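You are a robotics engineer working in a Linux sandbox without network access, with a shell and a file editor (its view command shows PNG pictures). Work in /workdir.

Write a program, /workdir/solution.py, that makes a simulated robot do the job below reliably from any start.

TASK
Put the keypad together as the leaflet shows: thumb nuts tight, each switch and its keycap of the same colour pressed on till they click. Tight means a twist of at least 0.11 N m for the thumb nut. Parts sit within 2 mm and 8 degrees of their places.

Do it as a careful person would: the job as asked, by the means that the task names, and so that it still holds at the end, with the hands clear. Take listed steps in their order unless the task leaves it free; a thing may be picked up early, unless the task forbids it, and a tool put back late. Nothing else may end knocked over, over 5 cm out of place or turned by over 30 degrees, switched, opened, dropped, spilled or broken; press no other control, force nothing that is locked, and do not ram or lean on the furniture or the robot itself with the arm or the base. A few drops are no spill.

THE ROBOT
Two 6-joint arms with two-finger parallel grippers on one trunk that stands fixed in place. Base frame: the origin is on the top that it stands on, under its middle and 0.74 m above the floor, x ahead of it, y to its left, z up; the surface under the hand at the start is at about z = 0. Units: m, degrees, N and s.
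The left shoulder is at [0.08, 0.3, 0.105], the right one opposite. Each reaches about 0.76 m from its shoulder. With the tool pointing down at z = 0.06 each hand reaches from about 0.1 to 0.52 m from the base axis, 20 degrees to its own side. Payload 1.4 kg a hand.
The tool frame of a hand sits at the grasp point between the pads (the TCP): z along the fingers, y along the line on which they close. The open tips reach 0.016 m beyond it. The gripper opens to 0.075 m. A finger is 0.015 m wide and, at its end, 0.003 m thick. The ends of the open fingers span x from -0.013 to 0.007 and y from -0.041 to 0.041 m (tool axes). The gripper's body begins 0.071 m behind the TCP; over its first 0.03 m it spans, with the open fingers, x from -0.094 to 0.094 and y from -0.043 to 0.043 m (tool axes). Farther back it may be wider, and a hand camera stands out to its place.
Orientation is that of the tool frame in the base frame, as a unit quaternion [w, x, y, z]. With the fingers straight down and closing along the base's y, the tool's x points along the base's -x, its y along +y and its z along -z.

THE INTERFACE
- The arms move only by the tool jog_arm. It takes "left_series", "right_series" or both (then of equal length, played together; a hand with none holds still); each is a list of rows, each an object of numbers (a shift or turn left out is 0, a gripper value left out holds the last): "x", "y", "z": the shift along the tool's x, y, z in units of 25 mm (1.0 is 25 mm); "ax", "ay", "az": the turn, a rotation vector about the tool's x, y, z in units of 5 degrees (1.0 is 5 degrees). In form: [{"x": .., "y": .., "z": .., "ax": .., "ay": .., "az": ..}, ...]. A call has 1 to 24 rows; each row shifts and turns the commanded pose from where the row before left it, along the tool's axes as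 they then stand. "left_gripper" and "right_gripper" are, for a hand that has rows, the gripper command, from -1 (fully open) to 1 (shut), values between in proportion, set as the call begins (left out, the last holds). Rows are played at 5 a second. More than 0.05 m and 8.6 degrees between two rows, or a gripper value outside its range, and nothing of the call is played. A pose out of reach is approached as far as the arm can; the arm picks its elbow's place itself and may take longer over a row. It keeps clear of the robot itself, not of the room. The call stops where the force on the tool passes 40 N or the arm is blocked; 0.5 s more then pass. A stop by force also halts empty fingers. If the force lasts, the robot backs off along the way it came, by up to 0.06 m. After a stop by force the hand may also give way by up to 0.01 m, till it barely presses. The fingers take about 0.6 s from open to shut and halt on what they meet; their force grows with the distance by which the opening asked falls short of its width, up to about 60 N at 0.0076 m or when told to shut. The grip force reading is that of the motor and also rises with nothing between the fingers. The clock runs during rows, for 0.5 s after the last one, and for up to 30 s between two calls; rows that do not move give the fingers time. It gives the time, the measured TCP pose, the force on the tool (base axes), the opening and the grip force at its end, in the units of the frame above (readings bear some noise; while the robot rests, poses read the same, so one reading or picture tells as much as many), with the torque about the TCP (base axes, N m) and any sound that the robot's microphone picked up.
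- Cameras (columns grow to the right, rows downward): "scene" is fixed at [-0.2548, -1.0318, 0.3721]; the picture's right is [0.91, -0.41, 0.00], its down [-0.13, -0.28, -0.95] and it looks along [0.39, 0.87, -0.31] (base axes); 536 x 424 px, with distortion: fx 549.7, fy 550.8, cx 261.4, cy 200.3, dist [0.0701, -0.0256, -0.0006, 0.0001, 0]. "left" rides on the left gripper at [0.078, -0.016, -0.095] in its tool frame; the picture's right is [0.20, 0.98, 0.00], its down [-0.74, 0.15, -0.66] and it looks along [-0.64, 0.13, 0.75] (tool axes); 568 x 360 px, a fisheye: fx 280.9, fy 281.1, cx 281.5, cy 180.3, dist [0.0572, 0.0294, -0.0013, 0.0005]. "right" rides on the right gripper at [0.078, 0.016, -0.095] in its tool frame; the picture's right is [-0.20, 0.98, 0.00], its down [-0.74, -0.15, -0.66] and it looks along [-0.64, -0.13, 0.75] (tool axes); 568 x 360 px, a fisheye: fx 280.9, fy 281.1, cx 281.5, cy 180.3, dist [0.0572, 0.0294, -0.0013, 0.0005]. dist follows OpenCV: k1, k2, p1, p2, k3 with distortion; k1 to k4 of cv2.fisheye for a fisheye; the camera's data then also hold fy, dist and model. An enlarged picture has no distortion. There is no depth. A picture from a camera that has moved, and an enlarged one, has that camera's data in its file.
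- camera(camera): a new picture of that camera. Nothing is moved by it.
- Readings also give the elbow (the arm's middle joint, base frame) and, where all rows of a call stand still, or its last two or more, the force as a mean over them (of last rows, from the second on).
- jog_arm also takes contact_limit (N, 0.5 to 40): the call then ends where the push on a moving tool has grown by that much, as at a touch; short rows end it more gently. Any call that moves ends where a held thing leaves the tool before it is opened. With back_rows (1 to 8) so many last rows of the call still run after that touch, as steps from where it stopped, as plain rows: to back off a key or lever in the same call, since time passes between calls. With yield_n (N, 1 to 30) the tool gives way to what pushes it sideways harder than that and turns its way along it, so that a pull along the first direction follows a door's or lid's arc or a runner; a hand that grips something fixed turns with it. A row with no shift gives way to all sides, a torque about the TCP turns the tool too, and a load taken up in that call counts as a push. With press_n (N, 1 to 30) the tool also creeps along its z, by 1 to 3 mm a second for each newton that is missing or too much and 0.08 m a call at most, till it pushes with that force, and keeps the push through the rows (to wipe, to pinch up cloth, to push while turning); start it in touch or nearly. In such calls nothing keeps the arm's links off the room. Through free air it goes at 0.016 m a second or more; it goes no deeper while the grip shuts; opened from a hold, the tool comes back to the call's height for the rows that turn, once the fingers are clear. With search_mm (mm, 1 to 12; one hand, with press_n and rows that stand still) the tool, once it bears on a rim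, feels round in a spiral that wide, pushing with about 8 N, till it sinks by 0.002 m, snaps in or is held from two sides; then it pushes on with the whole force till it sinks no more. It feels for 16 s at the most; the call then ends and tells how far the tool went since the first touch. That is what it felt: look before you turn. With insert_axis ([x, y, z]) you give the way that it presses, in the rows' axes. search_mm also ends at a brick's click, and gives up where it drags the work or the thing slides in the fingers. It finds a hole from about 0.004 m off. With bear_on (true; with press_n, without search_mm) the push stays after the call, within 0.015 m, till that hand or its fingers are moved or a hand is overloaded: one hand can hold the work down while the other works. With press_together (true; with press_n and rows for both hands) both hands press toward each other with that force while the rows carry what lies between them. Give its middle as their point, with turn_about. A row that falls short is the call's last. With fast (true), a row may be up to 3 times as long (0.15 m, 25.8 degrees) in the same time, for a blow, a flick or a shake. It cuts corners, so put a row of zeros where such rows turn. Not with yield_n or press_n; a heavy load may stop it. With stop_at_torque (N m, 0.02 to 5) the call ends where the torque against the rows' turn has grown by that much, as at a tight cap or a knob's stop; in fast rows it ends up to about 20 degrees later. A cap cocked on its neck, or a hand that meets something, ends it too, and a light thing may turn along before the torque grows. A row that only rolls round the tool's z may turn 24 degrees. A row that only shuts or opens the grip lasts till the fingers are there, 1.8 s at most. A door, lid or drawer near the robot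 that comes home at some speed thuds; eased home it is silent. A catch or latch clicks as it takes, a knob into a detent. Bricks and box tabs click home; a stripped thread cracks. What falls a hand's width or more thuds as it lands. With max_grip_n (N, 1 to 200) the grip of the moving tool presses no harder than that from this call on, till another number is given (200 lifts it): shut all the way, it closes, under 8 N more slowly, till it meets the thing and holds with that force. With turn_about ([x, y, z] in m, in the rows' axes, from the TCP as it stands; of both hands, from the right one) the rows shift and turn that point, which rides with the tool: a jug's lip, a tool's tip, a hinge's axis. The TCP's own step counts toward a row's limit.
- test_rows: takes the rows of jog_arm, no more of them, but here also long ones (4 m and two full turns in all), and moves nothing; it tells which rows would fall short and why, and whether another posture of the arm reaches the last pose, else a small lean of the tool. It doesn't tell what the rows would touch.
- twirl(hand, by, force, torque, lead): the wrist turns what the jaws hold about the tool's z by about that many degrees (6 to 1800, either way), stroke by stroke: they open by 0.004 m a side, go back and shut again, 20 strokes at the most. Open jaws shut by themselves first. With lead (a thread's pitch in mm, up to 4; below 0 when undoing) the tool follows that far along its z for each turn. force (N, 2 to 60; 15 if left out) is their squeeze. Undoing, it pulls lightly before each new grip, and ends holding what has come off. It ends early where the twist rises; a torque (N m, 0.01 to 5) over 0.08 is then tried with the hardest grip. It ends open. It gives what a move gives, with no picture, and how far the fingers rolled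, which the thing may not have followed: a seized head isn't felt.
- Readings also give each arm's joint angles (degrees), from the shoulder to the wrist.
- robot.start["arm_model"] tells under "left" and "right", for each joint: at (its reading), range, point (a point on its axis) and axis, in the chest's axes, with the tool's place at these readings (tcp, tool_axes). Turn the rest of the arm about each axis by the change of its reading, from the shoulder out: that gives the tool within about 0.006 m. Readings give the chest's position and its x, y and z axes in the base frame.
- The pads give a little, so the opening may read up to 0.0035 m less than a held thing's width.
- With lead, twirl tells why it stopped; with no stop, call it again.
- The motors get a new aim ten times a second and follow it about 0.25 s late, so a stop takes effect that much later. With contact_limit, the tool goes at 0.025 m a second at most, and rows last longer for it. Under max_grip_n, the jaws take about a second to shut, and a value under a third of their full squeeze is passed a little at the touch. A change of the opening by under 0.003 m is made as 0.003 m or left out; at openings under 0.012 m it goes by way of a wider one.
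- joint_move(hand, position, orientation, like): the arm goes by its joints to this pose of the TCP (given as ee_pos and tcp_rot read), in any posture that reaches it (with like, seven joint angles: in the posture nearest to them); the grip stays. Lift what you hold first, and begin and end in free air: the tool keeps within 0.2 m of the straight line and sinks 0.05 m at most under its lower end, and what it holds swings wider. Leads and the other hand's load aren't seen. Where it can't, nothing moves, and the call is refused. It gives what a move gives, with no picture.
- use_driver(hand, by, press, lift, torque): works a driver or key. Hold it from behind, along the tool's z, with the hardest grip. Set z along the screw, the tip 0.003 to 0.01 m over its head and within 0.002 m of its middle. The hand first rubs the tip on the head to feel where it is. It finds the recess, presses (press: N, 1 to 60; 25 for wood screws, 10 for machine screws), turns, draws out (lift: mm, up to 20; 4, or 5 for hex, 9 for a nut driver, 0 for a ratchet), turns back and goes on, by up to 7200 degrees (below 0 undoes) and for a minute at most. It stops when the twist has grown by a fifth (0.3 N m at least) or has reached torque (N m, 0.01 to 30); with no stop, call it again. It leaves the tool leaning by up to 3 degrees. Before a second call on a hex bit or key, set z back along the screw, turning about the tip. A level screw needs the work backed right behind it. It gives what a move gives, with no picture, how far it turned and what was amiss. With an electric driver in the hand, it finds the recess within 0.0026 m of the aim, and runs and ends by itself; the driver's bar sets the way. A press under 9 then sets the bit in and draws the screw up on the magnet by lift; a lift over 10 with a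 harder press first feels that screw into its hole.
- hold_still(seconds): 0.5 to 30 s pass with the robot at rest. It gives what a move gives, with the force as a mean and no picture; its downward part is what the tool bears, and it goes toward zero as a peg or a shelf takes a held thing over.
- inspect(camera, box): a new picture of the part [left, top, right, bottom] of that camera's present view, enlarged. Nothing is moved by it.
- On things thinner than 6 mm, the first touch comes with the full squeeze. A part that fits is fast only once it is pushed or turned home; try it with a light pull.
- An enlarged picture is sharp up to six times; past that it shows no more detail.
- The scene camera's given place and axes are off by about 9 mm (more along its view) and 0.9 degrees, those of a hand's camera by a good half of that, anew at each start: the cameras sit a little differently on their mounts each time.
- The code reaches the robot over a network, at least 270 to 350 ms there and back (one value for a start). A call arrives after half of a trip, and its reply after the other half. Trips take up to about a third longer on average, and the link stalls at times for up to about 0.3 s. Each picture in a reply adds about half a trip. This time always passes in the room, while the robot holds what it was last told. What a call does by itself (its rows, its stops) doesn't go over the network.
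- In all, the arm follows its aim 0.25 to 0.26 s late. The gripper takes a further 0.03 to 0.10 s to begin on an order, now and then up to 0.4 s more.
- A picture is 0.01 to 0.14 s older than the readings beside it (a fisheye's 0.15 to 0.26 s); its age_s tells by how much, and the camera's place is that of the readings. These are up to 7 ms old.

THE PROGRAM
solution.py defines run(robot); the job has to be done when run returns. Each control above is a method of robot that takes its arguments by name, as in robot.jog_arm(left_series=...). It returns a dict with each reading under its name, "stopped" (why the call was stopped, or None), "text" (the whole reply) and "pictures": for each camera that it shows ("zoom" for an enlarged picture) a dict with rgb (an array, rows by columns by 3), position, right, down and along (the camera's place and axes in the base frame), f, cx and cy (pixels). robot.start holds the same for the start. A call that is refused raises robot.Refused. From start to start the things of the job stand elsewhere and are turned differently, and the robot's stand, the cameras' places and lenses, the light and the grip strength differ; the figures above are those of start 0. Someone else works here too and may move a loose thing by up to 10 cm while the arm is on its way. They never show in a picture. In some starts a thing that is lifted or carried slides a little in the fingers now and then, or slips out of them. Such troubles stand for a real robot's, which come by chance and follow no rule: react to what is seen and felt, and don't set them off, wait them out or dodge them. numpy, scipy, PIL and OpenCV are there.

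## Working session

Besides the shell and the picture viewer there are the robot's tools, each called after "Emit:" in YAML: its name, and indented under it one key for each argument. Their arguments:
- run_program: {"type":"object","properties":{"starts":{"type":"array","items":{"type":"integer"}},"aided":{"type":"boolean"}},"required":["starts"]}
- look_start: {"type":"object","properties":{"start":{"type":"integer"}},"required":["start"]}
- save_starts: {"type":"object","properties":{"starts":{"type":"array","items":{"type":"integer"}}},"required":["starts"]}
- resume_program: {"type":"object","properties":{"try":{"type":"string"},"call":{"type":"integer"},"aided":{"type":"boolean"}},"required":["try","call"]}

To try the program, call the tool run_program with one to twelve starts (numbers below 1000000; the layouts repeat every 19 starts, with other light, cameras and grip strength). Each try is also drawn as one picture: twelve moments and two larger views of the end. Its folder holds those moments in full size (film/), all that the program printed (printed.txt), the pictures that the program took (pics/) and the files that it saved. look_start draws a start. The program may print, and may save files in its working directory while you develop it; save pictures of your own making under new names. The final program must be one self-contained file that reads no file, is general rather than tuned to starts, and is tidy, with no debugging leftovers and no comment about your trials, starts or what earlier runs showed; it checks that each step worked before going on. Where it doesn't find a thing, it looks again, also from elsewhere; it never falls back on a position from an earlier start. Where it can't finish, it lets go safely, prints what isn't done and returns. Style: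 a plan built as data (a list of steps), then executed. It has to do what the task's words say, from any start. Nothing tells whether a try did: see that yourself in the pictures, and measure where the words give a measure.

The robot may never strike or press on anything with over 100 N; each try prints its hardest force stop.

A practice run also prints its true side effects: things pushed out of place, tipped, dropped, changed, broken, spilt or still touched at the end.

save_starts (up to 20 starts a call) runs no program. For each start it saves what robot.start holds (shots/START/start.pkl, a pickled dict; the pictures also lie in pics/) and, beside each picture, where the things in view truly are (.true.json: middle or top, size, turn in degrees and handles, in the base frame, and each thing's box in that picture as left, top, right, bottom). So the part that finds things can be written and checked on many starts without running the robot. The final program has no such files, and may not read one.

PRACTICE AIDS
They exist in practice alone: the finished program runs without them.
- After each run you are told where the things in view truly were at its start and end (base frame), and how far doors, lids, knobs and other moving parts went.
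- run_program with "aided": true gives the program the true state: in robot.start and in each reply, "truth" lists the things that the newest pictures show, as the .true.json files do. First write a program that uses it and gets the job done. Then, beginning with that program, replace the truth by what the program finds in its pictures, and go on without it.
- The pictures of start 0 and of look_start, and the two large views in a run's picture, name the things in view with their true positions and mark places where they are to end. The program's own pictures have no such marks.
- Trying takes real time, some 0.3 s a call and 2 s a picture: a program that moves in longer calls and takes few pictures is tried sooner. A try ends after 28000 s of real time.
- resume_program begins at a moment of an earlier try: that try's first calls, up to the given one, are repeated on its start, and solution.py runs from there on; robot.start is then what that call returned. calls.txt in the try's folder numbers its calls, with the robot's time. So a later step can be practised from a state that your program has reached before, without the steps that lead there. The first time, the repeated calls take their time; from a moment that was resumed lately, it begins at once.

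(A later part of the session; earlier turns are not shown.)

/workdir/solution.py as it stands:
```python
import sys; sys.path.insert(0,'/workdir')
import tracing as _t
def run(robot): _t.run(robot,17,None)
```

Emit:
run_program:
  starts: [8,9,10,11,12,13,14,15,16,17,18,1]

```text
start 8: the program ran to its end; ended at 2777 s after 2178 calls; force stops 0; side effects: none; picture: runs/043_start8/film.png
truly, at the start (base frame, m): keypad case middle [0.395, -0.024, 0.015], turned -17.0 degrees; circuit board middle [0.462, 0.166, 0.013], turned -85.0 degrees; switch plate middle [0.45, -0.32, 0.016], turned -90.0 degrees; thumb nut middle [0.301, 0.263, 0.008], turned -175.0 degrees; thumb nut middle [0.341, -0.427, 0.007], turned -157.0 degrees; orange switch middle [0.36, -0.188, 0.008], turned 55.0 degrees; yellow switch middle [0.388, -0.131, 0.008], turned 71.0 degrees; green switch middle [0.171, -0.08, 0.008], turned -116.0 degrees; blue switch middle [0.303, 0.127, 0.014], turned -15.0 degrees; purple switch middle [0.276, 0.213, 0.014], turned 20.0 degrees; red keycap middle [0.501, -0.121, 0.006], turned 88.0 degrees; orange keycap middle [0.25, -0.026, 0.006], turned 4.0 degrees; yellow keycap middle [0.318, -0.128, 0.006], turned -37.0 degrees; green keycap middle [0.397, -0.376, 0.012], turned 95.0 degrees; blue keycap middle [0.497, -0.344, 0.009], turned -101.0 degrees; purple keycap middle [0.231, -0.167, 0.006], turned -37.0 degrees
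truly, at the end (base frame, m): keypad case middle [0.395, -0.023, 0.015], turned -17.0 degrees; circuit board middle [0.395, -0.021, 0.014], turned -17.0 degrees; switch plate middle [0.395, -0.023, 0.02], turned -17.0 degrees; thumb nut middle [0.33, 0.336, 0.006], turned 157.0 degrees; thumb nut middle [0.313, 0.003, 0.028], turned 62.0 degrees; red switch middle [0.166, 0.095, 0.008], turned -92.0 degrees; orange switch middle [0.36, -0.188, 0.008], turned 55.0 degrees; yellow switch middle [0.388, -0.131, 0.008], turned 71.0 degrees; green switch middle [0.171, -0.08, 0.008], turned -116.0 degrees; blue switch middle [0.303, 0.127, 0.014], turned -15.0 degrees; purple switch middle [0.276, 0.213, 0.014], turned 20.0 degrees; red keycap middle [0.501, -0.121, 0.006], turned 88.0 degrees; orange keycap middle [0.25, -0.026, 0.006], turned 4.0 degrees; yellow keycap middle [0.318, -0.128, 0.006], turned -37.0 degrees; green keycap middle [0.397, -0.376, 0.012], turned 95.0 degrees; blue keycap middle [0.497, -0.344, 0.009], turned -101.0 degrees
tighten the brass nut: it can't be brought to its seat
tighten the brass nut: it can't be brought to its seat
tighten the brass nut: it can't be brought to its seat
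tighten the brass nut: it can't be brought to its seat
tighten the brass nut: it can't be brought to its seat
tighten the brass nut: it can't be brought to its seat
tighten the brass nut: it can't be brought to its seat
tighten the brass nut: it can't be brought to its seat
undone 13

start 9: the program ran to its end; ended at 429 s after 321 calls; force stops 0; side effects: none; picture: runs/043_start9/film.png
truly, at the start (base frame, m): keypad case middle [0.372, -0.084, 0.015], turned -10.0 degrees; circuit board middle [0.447, 0.159, 0.013], turned -84.0 degrees; switch plate middle [0.45, -0.32, 0.016], turned -90.0 degrees; thumb nut middle [0.249, -0.007, 0.006], turned -155.0 degrees; thumb nut middle [0.196, -0.377, 0.006], turned 85.0 degrees; orange switch middle [0.459, 0.072, 0.014], turned 153.0 degrees; yellow switch middle [0.227, 0.286, 0.008], turned -101.0 degrees; green switch middle [0.186, -0.128, 0.008], turned -96.0 degrees; blue switch middle [0.336, -0.013, 0.008], turned -8.0 degrees; purple switch middle [0.258, -0.18, 0.008], turned -175.0 degrees; red keycap middle [0.153, -0.183, 0.006], turned -52.0 degrees; orange keycap middle [0.488, -0.18, 0.006], turned -31.0 degrees; yellow keycap middle [0.205, -0.196, 0.006], turned -180.0 degrees; green keycap middle [0.226, -0.108, 0.006], turned -51.0 degrees; blue keycap middle [0.334, -0.379, 0.012], turned -112.0 degrees; purple keycap middle [0.532, -0.33, 0.006], turned 21.0 degrees
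truly, at the end (base frame, m): keypad case middle [0.372, -0.084, 0.015], turned -10.0 degrees; circuit board middle [0.242, -0.117, 0.009], turned -30.0 degrees; switch plate middle [0.45, -0.32, 0.016], turned -90.0 degrees; thumb nut middle [0.249, -0.007, 0.006], turned -155.0 degrees; thumb nut middle [0.196, -0.377, 0.006], turned 85.0 degrees; red switch middle [0.609, 0.169, 0.008], turned 171.0 degrees; orange switch middle [0.459, 0.072, 0.014], turned 153.0 degrees; green switch middle [0.186, -0.128, 0.008], turned -96.0 degrees; blue switch middle [0.336, -0.013, 0.008], turned -8.0 degrees; purple switch middle [0.258, -0.18, 0.008], turned -175.0 degrees; red keycap middle [0.153, -0.183, 0.006], turned -52.0 degrees; orange keycap middle [0.488, -0.18, 0.006], turned -31.0 degrees; yellow keycap middle [0.205, -0.196, 0.006], turned -180.0 degrees; green keycap middle [0.226, -0.108, 0.006], turned -50.0 degrees; blue keycap middle [0.334, -0.379, 0.012], turned -112.0 degrees; purple keycap middle [0.532, -0.33, 0.006], turned 21.0 degrees
lay the board: the case isn't where it was
lay the board: the case isn't where it was
lay the board: the case isn't where it was
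lay the board: the case isn't where it was
lay the board: the case isn't where it was
lay the board: the case isn't where it was
lay the board: the case isn't where it was
lay the board: the case isn't where it was
undone 16

start 10: the program ran to its end; ended at 164 s after 127 calls; force stops 0; side effects: none; picture: runs/043_start10/film.png
truly, at the start (base frame, m): keypad case middle [0.308, 0.071, 0.015], turned -87.0 degrees; circuit board middle [0.407, 0.321, 0.013], turned -94.0 degrees; switch plate middle [0.413, -0.165, 0.016], turned -94.0 degrees; thumb nut middle [0.244, 0.368, 0.012], turned 132.0 degrees; thumb nut middle [0.318, -0.318, 0.006], turned -11.0 degrees; red switch middle [0.412, 0.199, 0.006], turned 167.0 degrees; orange switch middle [0.114, 0.178, 0.008], turned -1.0 degrees; yellow switch middle [0.211, 0.139, 0.008], turned 28.0 degrees; green switch middle [0.274, 0.288, 0.014], turned 34.0 degrees; blue switch middle [0.323, 0.211, 0.008], turned 111.0 degrees; purple switch middle [0.142, 0.365, 0.008], turned -19.0 degrees; red keycap middle [0.039, -0.155, 0.006], turned -94.0 degrees; orange keycap middle [0.262, -0.111, 0.012], turned 152.0 degrees; yellow keycap middle [0.166, -0.132, 0.006], turned 154.0 degrees; green keycap middle [0.256, -0.299, 0.006], turned 79.0 degrees; blue keycap middle [0.22, 0.058, 0.006], turned 3.0 degrees
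truly, at the end (base frame, m): keypad case middle [0.308, 0.071, 0.015], turned -87.0 degrees; circuit board middle [0.407, 0.321, 0.013], turned -94.0 degrees; switch plate middle [0.413, -0.165, 0.016], turned -94.0 degrees; thumb nut middle [0.244, 0.368, 0.012], turned 132.0 degrees; thumb nut middle [0.318, -0.318, 0.006], turned -11.0 degrees; red switch middle [0.412, 0.199, 0.006], turned 167.0 degrees; orange switch middle [0.114, 0.178, 0.008], turned -1.0 degrees; yellow switch middle [0.211, 0.139, 0.008], turned 28.0 degrees; green switch middle [0.274, 0.288, 0.014], turned 34.0 degrees; blue switch middle [0.323, 0.211, 0.008], turned 111.0 degrees; purple switch middle [0.142, 0.365, 0.008], turned -19.0 degrees; red keycap middle [0.039, -0.155, 0.006], turned -94.0 degrees; orange keycap middle [0.262, -0.111, 0.012], turned 152.0 degrees; yellow keycap middle [0.166, -0.132, 0.006], turned 154.0 degrees; green keycap middle [0.256, -0.299, 0.006], turned 79.0 degrees; blue keycap middle [0.22, 0.058, 0.006], turned 3.0 degrees
stand the case: unsupported operand type(s) for -: 'NoneType' and 'float'
stand the case: unsupported operand type(s) for -: 'NoneType' and 'float'
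stand the case: unsupported operand type(s) for -: 'NoneType' and 'float'
stand the case: unsupported operand type(s) for -: 'NoneType' and 'float'
stand the case: unsupported operand type(s) for -: 'NoneType' and 'float'
stand the case: unsupported operand type(s) for -: 'NoneType' and 'float'
stand the case: unsupported operand type(s) for -: 'NoneType' and 'float'
stand the case: unsupported operand type(s) for -: 'NoneType' and 'float'
~~~~~~~~~^^^^^^^^^^^^^^^
  File "/workdir/src/d_chain.py", line 31, in frames
    for point, axis, change in zip(self.points, self.axes, (q - self.at) * DEG):
                                                            ~~^~~~~~~~~
TypeError: unsupported operand type(s) for -: 'NoneType' and 'float'

start 11: the program ran to its end; ended at 2483 s after 1992 calls; force stops 0; side effects: none; picture: runs/043_start11/film.png
truly, at the start (base frame, m): keypad case middle [0.384, 0.19, 0.015], turned -179.0 degrees; circuit board middle [0.431, 0.368, 0.013], turned -88.0 degrees; switch plate middle [0.452, -0.144, 0.016], turned -86.0 degrees; thumb nut middle [0.244, 0.452, 0.012], turned 146.0 degrees; thumb nut middle [0.292, -0.103, 0.012], turned 130.0 degrees; red switch middle [0.359, 0.304, 0.014], turned -71.0 degrees; orange switch middle [0.363, 0.458, 0.014], turned -88.0 degrees; yellow switch middle [0.458, 0.279, 0.014], turned 115.0 degrees; green switch middle [0.343, 0.125, 0.008], turned 110.0 degrees; blue switch middle [0.558, 0.289, 0.008], turned -120.0 degrees; purple switch middle [0.163, 0.343, 0.008], turned -177.0 degrees; red keycap middle [0.469, 0.088, 0.006], turned -162.0 degrees; orange keycap middle [0.15, 0.027, 0.006], turned -39.0 degrees; yellow keycap middle [0.375, -0.003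, 0.006], turned 29.0 degrees; green keycap middle [0.193, -0.144, 0.006], turned 3.0 degrees; blue keycap middle [0.205, -0.082, 0.006], turned -160.0 degrees
truly, at the end (base frame, m): keypad case middle [0.384, 0.19, 0.015], turned -179.0 degrees; circuit board middle [0.385, 0.188, 0.014], turned -179.0 degrees; switch plate middle [0.384, 0.19, 0.02], turned 1.0 degrees; thumb nut middle [0.167, 0.55, 0.006], turned 172.0 degrees; thumb nut middle [0.205, 0.066, 0.006], turned 110.0 degrees; red switch middle [0.359, 0.304, 0.014], turned -71.0 degrees; orange switch middle [0.363, 0.458, 0.014], turned -88.0 degrees; yellow switch middle [0.458, 0.278, 0.014], turned 115.0 degrees; green switch middle [0.343, 0.125, 0.008], turned 110.0 degrees; blue switch middle [0.558, 0.289, 0.008], turned -120.0 degrees; purple switch middle [0.163, 0.343, 0.008], turned -177.0 degrees; red keycap middle [0.469, 0.088, 0.006], turned -162.0 degrees; orange keycap middle [0.15, 0.027, 0.006], turned -39.0 degrees; yellow keycap middle [0.375, -0.003, 0.006], turned 29.0 degrees; green keycap middle [0.193, -0.144, 0.006], turned 3.0 degrees; blue keycap middle [0.205, -0.082, 0.006], turned -160.0 degrees
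tighten the brass nut: it can't be brought to its seat
tighten the brass nut: it can't be brought to its seat
tighten the brass nut: it can't be brought to its seat
tighten the brass nut: it can't be brought to its seat
tighten the brass nut: it can't be brought to its seat
tighten the brass nut: it can't be brought to its seat
tighten the brass nut: it can't be brought to its seat
tighten the brass nut: it can't be brought to its seat
undone 14

start 12: the program ran to its end; ended at 1525 s after 1036 calls; force stops 0; side effects: none; picture: runs/043_start12/film.png
truly, at the start (base frame, m): keypad case middle [0.322, 0.235, 0.015], turned 178.0 degrees; circuit board middle [0.425, 0.607, 0.013], turned -82.0 degrees; switch plate middle [0.45, 0.08, 0.016], turned -90.0 degrees; thumb nut middle [0.425, 0.31, 0.006], turned -26.0 degrees; thumb nut middle [0.392, 0.412, 0.006], turned 137.0 degrees; red switch middle [0.218, 0.475, 0.008], turned 113.0 degrees; orange switch middle [0.273, 0.36, 0.008], turned 126.0 degrees; yellow switch middle [0.331, 0.561, 0.014], turned -171.0 degrees; green switch middle [0.37, 0.37, 0.008], turned 171.0 degrees; blue switch middle [0.608, 0.559, 0.008], turned -131.0 degrees; purple switch middle [0.364, 0.622, 0.014], turned 77.0 degrees; red keycap middle [0.172, 0.081, 0.006], turned -47.0 degrees; orange keycap middle [0.284, 0.118, 0.012], turned -88.0 degrees; yellow keycap middle [0.162, 0.222, 0.006], turned -38.0 degrees; green keycap middle [0.254, 0.304, 0.006], turned 106.0 degrees; blue keycap middle [0.165, 0.409, 0.006], turned -118.0 degrees
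truly, at the end (base frame, m): keypad case middle [0.321, 0.234, 0.015], turned 178.0 degrees; circuit board middle [0.321, 0.232, 0.014], turned 178.0 degrees; switch plate middle [0.321, 0.234, 0.02], turned -2.0 degrees; thumb nut middle [0.235, 0.237, 0.028], turned 49.0 degrees; thumb nut middle [0.407, 0.231, 0.028], turned 158.0 degrees; red switch middle [0.369, 0.232, 0.025], turned -92.0 degrees; yellow switch middle [0.331, 0.234, 0.025], turned 88.0 degrees; green switch middle [0.312, 0.234, 0.025], turned 178.0 degrees; blue switch middle [0.293, 0.235, 0.025], turned 178.0 degrees; purple switch middle [0.274, 0.235, 0.025], turned -2.0 degrees; red keycap middle [0.369, 0.232, 0.035], turned 88.0 degrees; orange keycap middle [0.35, 0.233, 0.035], turned -92.0 degrees; yellow keycap middle [0.331, 0.234, 0.035], turned -92.0 degrees; green keycap middle [0.312, 0.234, 0.035], turned 89.0 degrees; blue keycap middle [0.293, 0.235, 0.035], turned -92.0 degrees; purple keycap middle [0.274, 0.235, 0.035], turned 89.0 degrees
undone 0

start 13: the program ran to its end; ended at 1628 s after 1166 calls; force stops 0; side effects: none; picture: runs/043_start13/film.png
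truly, at the start (base frame, m): keypad case middle [0.347, 0.037, 0.015], turned -89.0 degrees; circuit board middle [0.444, 0.273, 0.013], turned -95.0 degrees; switch plate middle [0.45, -0.22, 0.016], turned -90.0 degrees; thumb nut middle [0.418, 0.372, 0.012], turned 93.0 degrees; thumb nut middle [0.202, -0.237, 0.006], turned 29.0 degrees; red switch middle [0.244, -0.011, 0.008], turned -43.0 degrees; orange switch middle [0.408, 0.024, 0.008], turned -18.0 degrees; yellow switch middle [0.476, -0.028, 0.008], turned 92.0 degrees; green switch middle [0.489, 0.201, 0.008], turned 20.0 degrees; blue switch middle [0.404, 0.145, 0.008], turned -105.0 degrees; purple switch middle [0.339, 0.262, 0.014], turned -147.0 degrees; red keycap middle [0.542, -0.232, 0.006], turned -55.0 degrees; orange keycap middle [0.405, -0.229, 0.012], turned 142.0 degrees; yellow keycap middle [0.223, -0.077, 0.006], turned 167.0 degrees; green keycap middle [0.454, -0.361, 0.006], turned -50.0 degrees; blue keycap middle [0.271, -0.158, 0.012], turned 162.0 degrees
truly, at the end (base frame, m): keypad case middle [0.348, 0.037, 0.015], turned -91.0 degrees; circuit board middle [0.35, 0.038, 0.014], turned -91.0 degrees; switch plate middle [0.348, 0.037, 0.02], turned -91.0 degrees; thumb nut middle [0.35, 0.123, 0.028], turned 62.0 degrees; thumb nut middle [0.347, -0.049, 0.028], turned -171.0 degrees; green switch middle [0.348, 0.028, 0.025], turned -91.0 degrees; blue switch middle [0.348, 0.009, 0.025], turned -91.0 degrees; purple switch middle [0.347, -0.01, 0.025], turned 89.0 degrees; red keycap middle [0.349, 0.085, 0.035], turned -1.0 degrees; orange keycap middle [0.349, 0.066, 0.035], turned 179.0 degrees; yellow keycap middle [0.348, 0.047, 0.035], turned 90.0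 degrees; green keycap middle [0.348, 0.028, 0.035], turned -2.0 degrees; blue keycap middle [0.348, 0.009, 0.035], turned 179.0 degrees; purple keycap middle [0.347, -0.01, 0.035], turned -91.0 degrees; switch board middle [0.357, 0.28, 0.007], turned -95.0 degrees; rest middle [0.37, -0.54, 0.007], turned -90.0 degrees
click the purple keycap: the purple keycap isn't where it was
undone 0

start 14: the program ran to its end; ended at 2248 s after 2010 calls; force stops 0; side effects: none; picture: runs/043_start14/film.png
truly, at the start (base frame, m): keypad case middle [0.232, -0.227, 0.015], turned -10.0 degrees; circuit board middle [0.465, 0.052, 0.013], turned -92.0 degrees; switch plate middle [0.459, -0.435, 0.016], turned -93.0 degrees; thumb nut middle [0.117, 0.015, 0.006], turned -175.0 degrees; thumb nut middle [0.128, -0.386, 0.006], turned -77.0 degrees; red switch middle [0.436, -0.122, 0.008], turned -138.0 degrees; orange switch middle [0.382, 0.145, 0.014], turned -19.0 degrees; yellow switch middle [0.329, 0.153, 0.014], turned 132.0 degrees; green switch middle [0.302, -0.089, 0.008], turned 13.0 degrees; blue switch middle [0.261, -0.144, 0.008], turned -22.0 degrees; purple switch middle [0.49, -0.214, 0.008], turned -176.0 degrees; red keycap middle [0.406, -0.266, 0.006], turned -21.0 degrees; orange keycap middle [0.196, -0.555, 0.006], turned 45.0 degrees; yellow keycap middle [0.174, -0.299, 0.006], turned -146.0 degrees; green keycap middle [0.449, -0.179, 0.006], turned -7.0 degrees; blue keycap middle [0.506, -0.408, 0.01], turned -11.0 degrees
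truly, at the end (base frame, m): keypad case middle [0.232, -0.227, 0.015], turned -10.0 degrees; circuit board middle [0.232, -0.225, 0.014], turned -10.0 degrees; switch plate middle [0.232, -0.227, 0.02], turned -10.0 degrees; thumb nut middle [0.134, -0.041, 0.006], turned -53.0 degrees; thumb nut middle [0.128, -0.386, 0.006], turned -77.0 degrees; red switch middle [0.436, -0.122, 0.008], turned -138.0 degrees; orange switch middle [0.382, 0.145, 0.014], turned -19.0 degrees; yellow switch middle [0.329, 0.153, 0.014], turned 132.0 degrees; green switch middle [0.302, -0.089, 0.008], turned 13.0 degrees; blue switch middle [0.261, -0.144, 0.008], turned -22.0 degrees; purple switch middle [0.49, -0.214, 0.008], turned -176.0 degrees; red keycap middle [0.406, -0.266, 0.006], turned -21.0 degrees; orange keycap middle [0.196, -0.555, 0.006], turned 45.0 degrees; yellow keycap middle [0.174, -0.299, 0.006], turned -146.0 degrees; green keycap middle [0.449, -0.179, 0.006], turned -7.0 degrees; blue keycap middle [0.506, -0.408, 0.01], turned -10.0 degrees
tighten the brass nut: it can't be brought to its seat
tighten the brass nut: it can't be brought to its seat
tighten the brass nut: it can't be brought to its seat
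tighten the brass nut: it can't be brought to its seat
tighten the brass nut: it can't be brought to its seat
tighten the brass nut: it can't be brought to its seat
tighten the brass nut: it can't be brought to its seat
tighten the brass nut: it can't be brought to its seat
undone 14

start 15: the program ran to its end; ended at 2143 s after 1626 calls; force stops 0; side effects: none; picture: runs/043_start15/film.png
truly, at the start (base frame, m): keypad case middle [0.108, 0.077, 0.015], turned 100.0 degrees; circuit board middle [0.402, 0.26, 0.013], turned -90.0 degrees; switch plate middle [0.395, -0.203, 0.016], turned -89.0 degrees; thumb nut middle [0.225, 0.176, 0.012], turned 99.0 degrees; thumb nut middle [0.363, 0.08, 0.006], turned 120.0 degrees; red switch middle [0.453, 0.334, 0.008], turned -114.0 degrees; orange switch middle [0.272, 0.279, 0.014], turned 51.0 degrees; yellow switch middle [0.503, 0.289, 0.008], turned -48.0 degrees; green switch middle [0.26, 0.359, 0.014], turned -144.0 degrees; blue switch middle [0.372, 0.379, 0.007], turned 67.0 degrees; purple switch middle [0.136, 0.23, 0.008], turned 53.0 degrees; red keycap middle [0.434, -0.25, 0.012], turned 9.0 degrees; orange keycap middle [0.338, 0.025, 0.006], turned 83.0 degrees; yellow keycap middle [0.307, -0.39, 0.006], turned 64.0 degrees; green keycap middle [0.218, -0.063, 0.006], turned 163.0 degrees; blue keycap middle [0.113, -0.12, 0.006], turned 92.0 degrees
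truly, at the end (base frame, m): keypad case middle [0.111, 0.078, 0.015], turned 102.0 degrees; circuit board middle [0.109, 0.077, 0.014], turned 102.0 degrees; switch plate middle [0.111, 0.078, 0.02], turned -79.0 degrees; thumb nut middle [0.128, -0.006, 0.028], turned 62.0 degrees; thumb nut middle [0.094, 0.162, 0.028], turned 88.0 degrees; red switch middle [0.12, 0.031, 0.025], turned -78.0 degrees; orange switch middle [0.117, 0.05, 0.025], turned -79.0 degrees; yellow switch middle [0.113, 0.069, 0.025], turned -168.0 degrees; green switch middle [0.109, 0.087, 0.025], turned 102.0 degrees; blue switch middle [0.105, 0.106, 0.025], turned 101.0 degrees; purple switch middle [0.101, 0.125, 0.025], turned 101.0 degrees; red keycap middle [0.12, 0.031, 0.035], turned 101.0 degrees; orange keycap middle [0.117, 0.05, 0.035], turned 102.0 degrees; yellow keycap middle [0.113, 0.069, 0.035], turned -169.0 degrees; green keycap middle [0.109, 0.087, 0.035], turned 102.0 degrees; blue keycap middle [0.105, 0.106, 0.035], turned 11.0 degrees
tighten the brass nut: the brass nut doesn't go onto its seat
undone 0

start 16: the program ran to its end; ended at 1425 s after 1011 calls; force stops 0; side effects: none; picture: runs/043_start16/film.png
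truly, at the start (base frame, m): keypad case middle [0.289, 0.072, 0.015], turned 117.0 degrees; circuit board middle [0.463, 0.312, 0.013], turned -91.0 degrees; switch plate middle [0.463, -0.148, 0.016], turned -88.0 degrees; thumb nut middle [0.397, 0.025, 0.006], turned 169.0 degrees; red switch middle [0.296, 0.257, 0.014], turned -169.0 degrees; orange switch middle [0.594, 0.313, 0.008], turned -34.0 degrees; yellow switch middle [0.498, 0.022, 0.008], turned 65.0 degrees; green switch middle [0.199, 0.283, 0.008], turned 70.0 degrees; blue switch middle [0.428, 0.198, 0.008], turned -65.0 degrees; purple switch middle [0.286, 0.398, 0.014], turned -124.0 degrees; red keycap middle [0.26, -0.093, 0.012], turned -41.0 degrees; orange keycap middle [0.151, 0.026, 0.006], turned -3.0 degrees; yellow keycap middle [0.379, -0.069, 0.012], turned -175.0 degrees; green keycap middle [0.402, 0.096, 0.006], turned -93.0 degrees; blue keycap middle [0.379, -0.182, 0.012], turned 83.0 degrees; purple keycap middle [0.452, 0.144, 0.006], turned 163.0 degrees
truly, at the end (base frame, m): keypad case middle [0.291, 0.074, 0.015], turned 116.0 degrees; circuit board middle [0.29, 0.073, 0.014], turned 116.0 degrees; switch plate middle [0.291, 0.074, 0.02], turned -64.0 degrees; thumb nut middle [0.329, -0.003, 0.028], turned -125.0 degrees; thumb nut middle [0.254, 0.152, 0.028], turned 151.0 degrees; red switch middle [0.312, 0.031, 0.025], turned 116.0 degrees; orange switch middle [0.304, 0.048, 0.025], turned -65.0 degrees; purple switch middle [0.271, 0.117, 0.025], turned 116.0 degrees; red keycap middle [0.312, 0.031, 0.035], turned -154.0 degrees; orange keycap middle [0.304, 0.048, 0.035], turned 26.0 degrees; yellow keycap middle [0.295, 0.066, 0.035], turned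 -154.0 degrees; green keycap middle [0.287, 0.083, 0.035], turned -64.0 degrees; blue keycap middle [0.279, 0.1, 0.035], turned 116.0 degrees; purple keycap middle [0.271, 0.117, 0.035], turned 25.0 degrees; cell middle [0.37, -0.49, 0.015], turned -90.0 degrees; rest middle [0.37, -0.49, 0.007], turned -90.0 degrees
undone 0

start 17: the program ran to its end; ended at 1505 s after 1057 calls; force stops 0; side effects: none; picture: runs/043_start17/film.png
truly, at the start (base frame, m): keypad case middle [0.346, 0.214, 0.015], turned -93.0 degrees; circuit board middle [0.393, 0.475, 0.013], turned -80.0 degrees; switch plate middle [0.472, -0.037, 0.016], turned -96.0 degrees; thumb nut middle [0.462, 0.303, 0.006], turned 163.0 degrees; thumb nut middle [0.425, 0.262, 0.006], turned -143.0 degrees; red switch middle [0.475, 0.351, 0.008], turned -3.0 degrees; orange switch middle [0.409, 0.307, 0.008], turned 94.0 degrees; yellow switch middle [0.233, 0.196, 0.008], turned 143.0 degrees; green switch middle [0.579, 0.527, 0.008], turned 52.0 degrees; blue switch middle [0.194, 0.163, 0.008], turned -152.0 degrees; purple switch middle [0.215, 0.386, 0.014], turned 17.0 degrees; red keycap middle [0.468, 0.239, 0.006], turned 3.0 degrees; orange keycap middle [0.48, 0.171, 0.006], turned -150.0 degrees; yellow keycap middle [0.194, 0.04, 0.006], turned -4.0 degrees; green keycap middle [0.433, 0.063, 0.012], turned 159.0 degrees; blue keycap middle [0.31, 0.061, 0.012], turned 57.0 degrees
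truly, at the end (base frame, m): keypad case middle [0.344, 0.215, 0.015], turned -96.0 degrees; circuit board middle [0.346, 0.215, 0.014], turned -96.0 degrees; switch plate middle [0.344, 0.215, 0.02], turned -96.0 degrees; thumb nut middle [0.335, 0.129, 0.028], turned -113.0 degrees; thumb nut middle [0.352, 0.3, 0.028], turned -9.0 degrees; red switch middle [0.348, 0.262, 0.025], turned -6.0 degrees; orange switch middle [0.346, 0.243, 0.025], turned 174.0 degrees; yellow switch middle [0.345, 0.224, 0.025], turned -96.0 degrees; green switch middle [0.343, 0.205, 0.025], turned 173.0 degrees; blue switch middle [0.341, 0.186, 0.025], turned 85.0 degrees; purple switch middle [0.339, 0.167, 0.025], turned 175.0 degrees; red keycap middle [0.348, 0.262, 0.035], turned 174.0 degrees; orange keycap middle [0.346, 0.243, 0.035], turned -6.0 degrees; yellow keycap middle [0.345, 0.224, 0.035], turned 174.0 degrees; green keycap middle [0.343, 0.205, 0.035], turned -5.0 degrees; blue keycap middle [0.341, 0.186, 0.035], turned -5.0 degrees
tighten the brass nut: there is no way to take it
tighten the brass nut: there is no way to take it
click the green switch: a pose is out of the left arm's reach
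click the green switch: the green switch isn't where it was
undone 0

start 18: the program ran to its end; ended at 1646 s after 1192 calls; force stops 0; side effects: none; picture: runs/043_start18/film.png
truly, at the start (base frame, m): keypad case middle [0.34, -0.083, 0.015], turned -90.0 degrees; circuit board middle [0.449, 0.186, 0.013], turned -84.0 degrees; switch plate middle [0.448, -0.323, 0.016], turned -88.0 degrees; thumb nut middle [0.335, 0.103, 0.012], turned 47.0 degrees; thumb nut middle [0.377, -0.421, 0.012], turned -125.0 degrees; red switch middle [0.271, 0.203, 0.014], turned -160.0 degrees; orange switch middle [0.213, 0.01, 0.008], turned -98.0 degrees; yellow switch middle [0.16, -0.078, 0.008], turned 152.0 degrees; green switch middle [0.142, 0.306, 0.008], turned 1.0 degrees; blue switch middle [0.407, -0.001, 0.008], turned 112.0 degrees; purple switch middle [0.256, -0.059, 0.008], turned 89.0 degrees; red keycap middle [0.491, -0.261, 0.01], turned 16.0 degrees; orange keycap middle [0.234, -0.316, 0.011], turned -28.0 degrees; yellow keycap middle [0.392, -0.289, 0.012], turned -76.0 degrees; green keycap middle [0.267, -0.499, 0.006], turned -93.0 degrees; blue keycap middle [0.455, -0.13, 0.006], turned 29.0 degrees
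truly, at the end (base frame, m): keypad case middle [0.34, -0.083, 0.015], turned -92.0 degrees; circuit board middle [0.342, -0.083, 0.014], turned -92.0 degrees; switch plate middle [0.34, -0.083, 0.02], turned 88.0 degrees; thumb nut middle [0.343, 0.003, 0.028], turned 87.0 degrees; thumb nut middle [0.337, -0.169, 0.028], turned 169.0 degrees; red switch middle [0.342, -0.035, 0.025], turned 178.0 degrees; orange switch middle [0.341, -0.054, 0.025], turned -92.0 degrees; yellow switch middle [0.34, -0.073, 0.025], turned 178.0 degrees; green switch middle [0.34, -0.092, 0.025], turned -2.0 degrees; blue switch middle [0.339, -0.112, 0.025], turned -92.0 degrees; purple switch middle [0.338, -0.131, 0.025], turned 178.0 degrees; red keycap middle [0.342, -0.035, 0.035], turned 88.0 degrees; orange keycap middle [0.341, -0.054, 0.035], turned -2.0 degrees; yellow keycap middle [0.34, -0.073, 0.035], turned -2.0 degrees; green keycap middle [0.34, -0.092, 0.035], turned -2.0 degrees; blue keycap middle [0.339, -0.112, 0.035], turned -2.0 degrees
undone 0

start 1: the program ran to its end; ended at 1611 s after 1111 calls; force stops 0; side effects: none; picture: runs/043_start1/film.png
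truly, at the start (base frame, m): keypad case middle [0.253, -0.077, 0.015], turned 178.0 degrees; circuit board middle [0.477, 0.181, 0.013], turned -89.0 degrees; switch plate middle [0.462, -0.333, 0.016], turned -92.0 degrees; thumb nut middle [0.235, 0.183, 0.006], turned 101.0 degrees; thumb nut middle [0.177, -0.198, 0.006], turned 1.0 degrees; red switch middle [0.296, -0.013, 0.008], turned -106.0 degrees; orange switch middle [0.281, 0.143, 0.014], turned 180.0 degrees; yellow switch middle [0.224, -0.167, 0.008], turned 175.0 degrees; green switch middle [0.589, 0.195, 0.008], turned 84.0 degrees; blue switch middle [0.414, 0.215, 0.014], turned 127.0 degrees; purple switch middle [0.417, -0.055, 0.008], turned -10.0 degrees; red keycap middle [0.178, -0.495, 0.006], turned 164.0 degrees; orange keycap middle [0.4, -0.155, 0.006], turned -2.0 degrees; yellow keycap middle [0.302, -0.395, 0.012], turned 136.0 degrees; green keycap middle [0.497, -0.039, 0.006], turned -108.0 degrees; blue keycap middle [0.28, -0.179, 0.006], turned -104.0 degrees
truly, at the end (base frame, m): keypad case middle [0.253, -0.078, 0.015], turned 178.0 degrees; circuit board middle [0.253, -0.08, 0.014], turned 178.0 degrees; switch plate middle [0.253, -0.078, 0.02], turned -2.0 degrees; thumb nut middle [0.167, -0.074, 0.028], turned 126.0 degrees; thumb nut middle [0.339, -0.081, 0.028], turned 131.0 degrees; orange switch middle [0.281, -0.079, 0.025], turned 88.0 degrees; green switch middle [0.243, -0.077, 0.025], turned -92.0 degrees; blue switch middle [0.224, -0.076, 0.025], turned 178.0 degrees; purple switch middle [0.205, -0.076, 0.025], turned -2.0 degrees; red keycap middle [0.301, -0.08, 0.035], turned -93.0 degrees; orange keycap middle [0.281, -0.079, 0.035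], turned -2.0 degrees; yellow keycap middle [0.262, -0.078, 0.035], turned 178.0 degrees; green keycap middle [0.243, -0.077, 0.035], turned -92.0 degrees; blue keycap middle [0.224, -0.076, 0.035], turned -93.0 degrees; purple keycap middle [0.205, -0.076, 0.035], turned -2.0 degrees; keycap board middle [0.377, -0.33, 0.007], turned -92.0 degrees
click the green switch: the green switch isn't where it was
undone 0
```

```bash
cd /workdir; for s in 8 11 14 9 10; do echo "## $s"; grep "case_move" runs/043_start$s/log.txt | cut -c1-150; done; grep -m1 -A14 Traceback runs/043_start10/log.txt | grep -v "tracing\|\^" | cut -c1-140; sed -n '/=== STEP 0/,/PRINT/p' runs/043_start10/log.txt | grep "note(\(case\|plate\|board\)\|= (" | cut -c1-110 | head -30
```

```text
## 8
233 case_move([lay the board lay the plate tighten the brass nut tighten the brass nut]) -> None  
## 11
95 case_move([lay the board lay the plate tighten the brass nut tighten the brass nut]) -> None  
## 14
85 case_move([lay the board lay the plate tighten the brass nut tighten the brass nut]) -> None  
## 9
110 case_move([lay the board lay the plate tighten the brass nut tighten the brass nut]) -> None  
## 10
    move = self.planner.case_move(self.plan[1:])
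  File "/workdir/src/h_plan.py", line 286, in case_move
    move = self.planner.case_move(self.plan[1:])
  File "/workdir/src/h_plan.py", line 286, in case_move
    move = self.planner.case_move(self.plan[1:])
  File "/workdir/src/h_plan.py", line 286, in case_move
    move = self.planner.case_move(self.plan[1:])
  File "/workdir/src/h_plan.py", line 286, in case_move
    move = self.planner.case_move(self.plan[1:])
  File "/workdir/src/h_plan.py", line 286, in case_move
    move = self.planner.case_move(self.plan[1:])
  File "/workdir/src/h_plan.py", line 286, in case_move
    move = self.planner.case_move(self.plan[1:])
  File "/workdir/src/h_plan.py", line 286, in case_move
    move = self.planner.case_move(self.plan[1:])
  File "/workdir/src/h_plan.py", line 286, in case_move
Traceback (most recent call last):
  File "/workdir/src/k_job.py", line 41, in do
    getattr(self, step.action)(step)
  File "/workdir/src/k_job.py", line 78, in stand
    move = self.planner.case_move(self.plan[1:])
  File "/workdir/src/h_plan.py", line 286, in case_move
    C, space = resting(self.case), self.space([self.case])
  File "/workdir/src/h_plan.py", line 136, in space
    return Space(self.room, [thing for thing in self.things if thing.found and thing not in without], self.margin)
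  File "/workdir/src/g_room.py", line 179, in __init__
    = (14, array([-1.,  0.,  0.]))
```

```bash
cd /workdir && wc -l src/*.py && cat build.sh dv.sh && ls runs | tail -15
```

```text
   100 src/a_geom.py
   197 src/b_shapes.py
   246 src/c_fit.py
    73 src/d_chain.py
   334 src/e_arm.py
   182 src/f_find.py
   238 src/g_room.py
   307 src/h_plan.py
   222 src/i_eyes.py
   351 src/j_hands.py
   197 src/k_job.py
  2447 total
#!/bin/bash
cd /workdir; cat head.txt src/*.py > solution.py; python -m py_compile solution.py && wc -l solution.py
#!/bin/bash
# usage: dv.sh LAST [RESUME]
cat > /workdir/solution.py <<F
import sys; sys.path.insert(0,'/workdir')
import trace as _t
def run(robot): _t.run(robot,$1,${2:-None})
F
sed -i 's/import trace as/import tracing as/' /workdir/solution.py
040_start4
041_start4
042_start2
043_start1
043_start10
043_start11
043_start12
043_start13
043_start14
043_start15
043_start16
043_start17
043_start18
043_start8
043_start9
```

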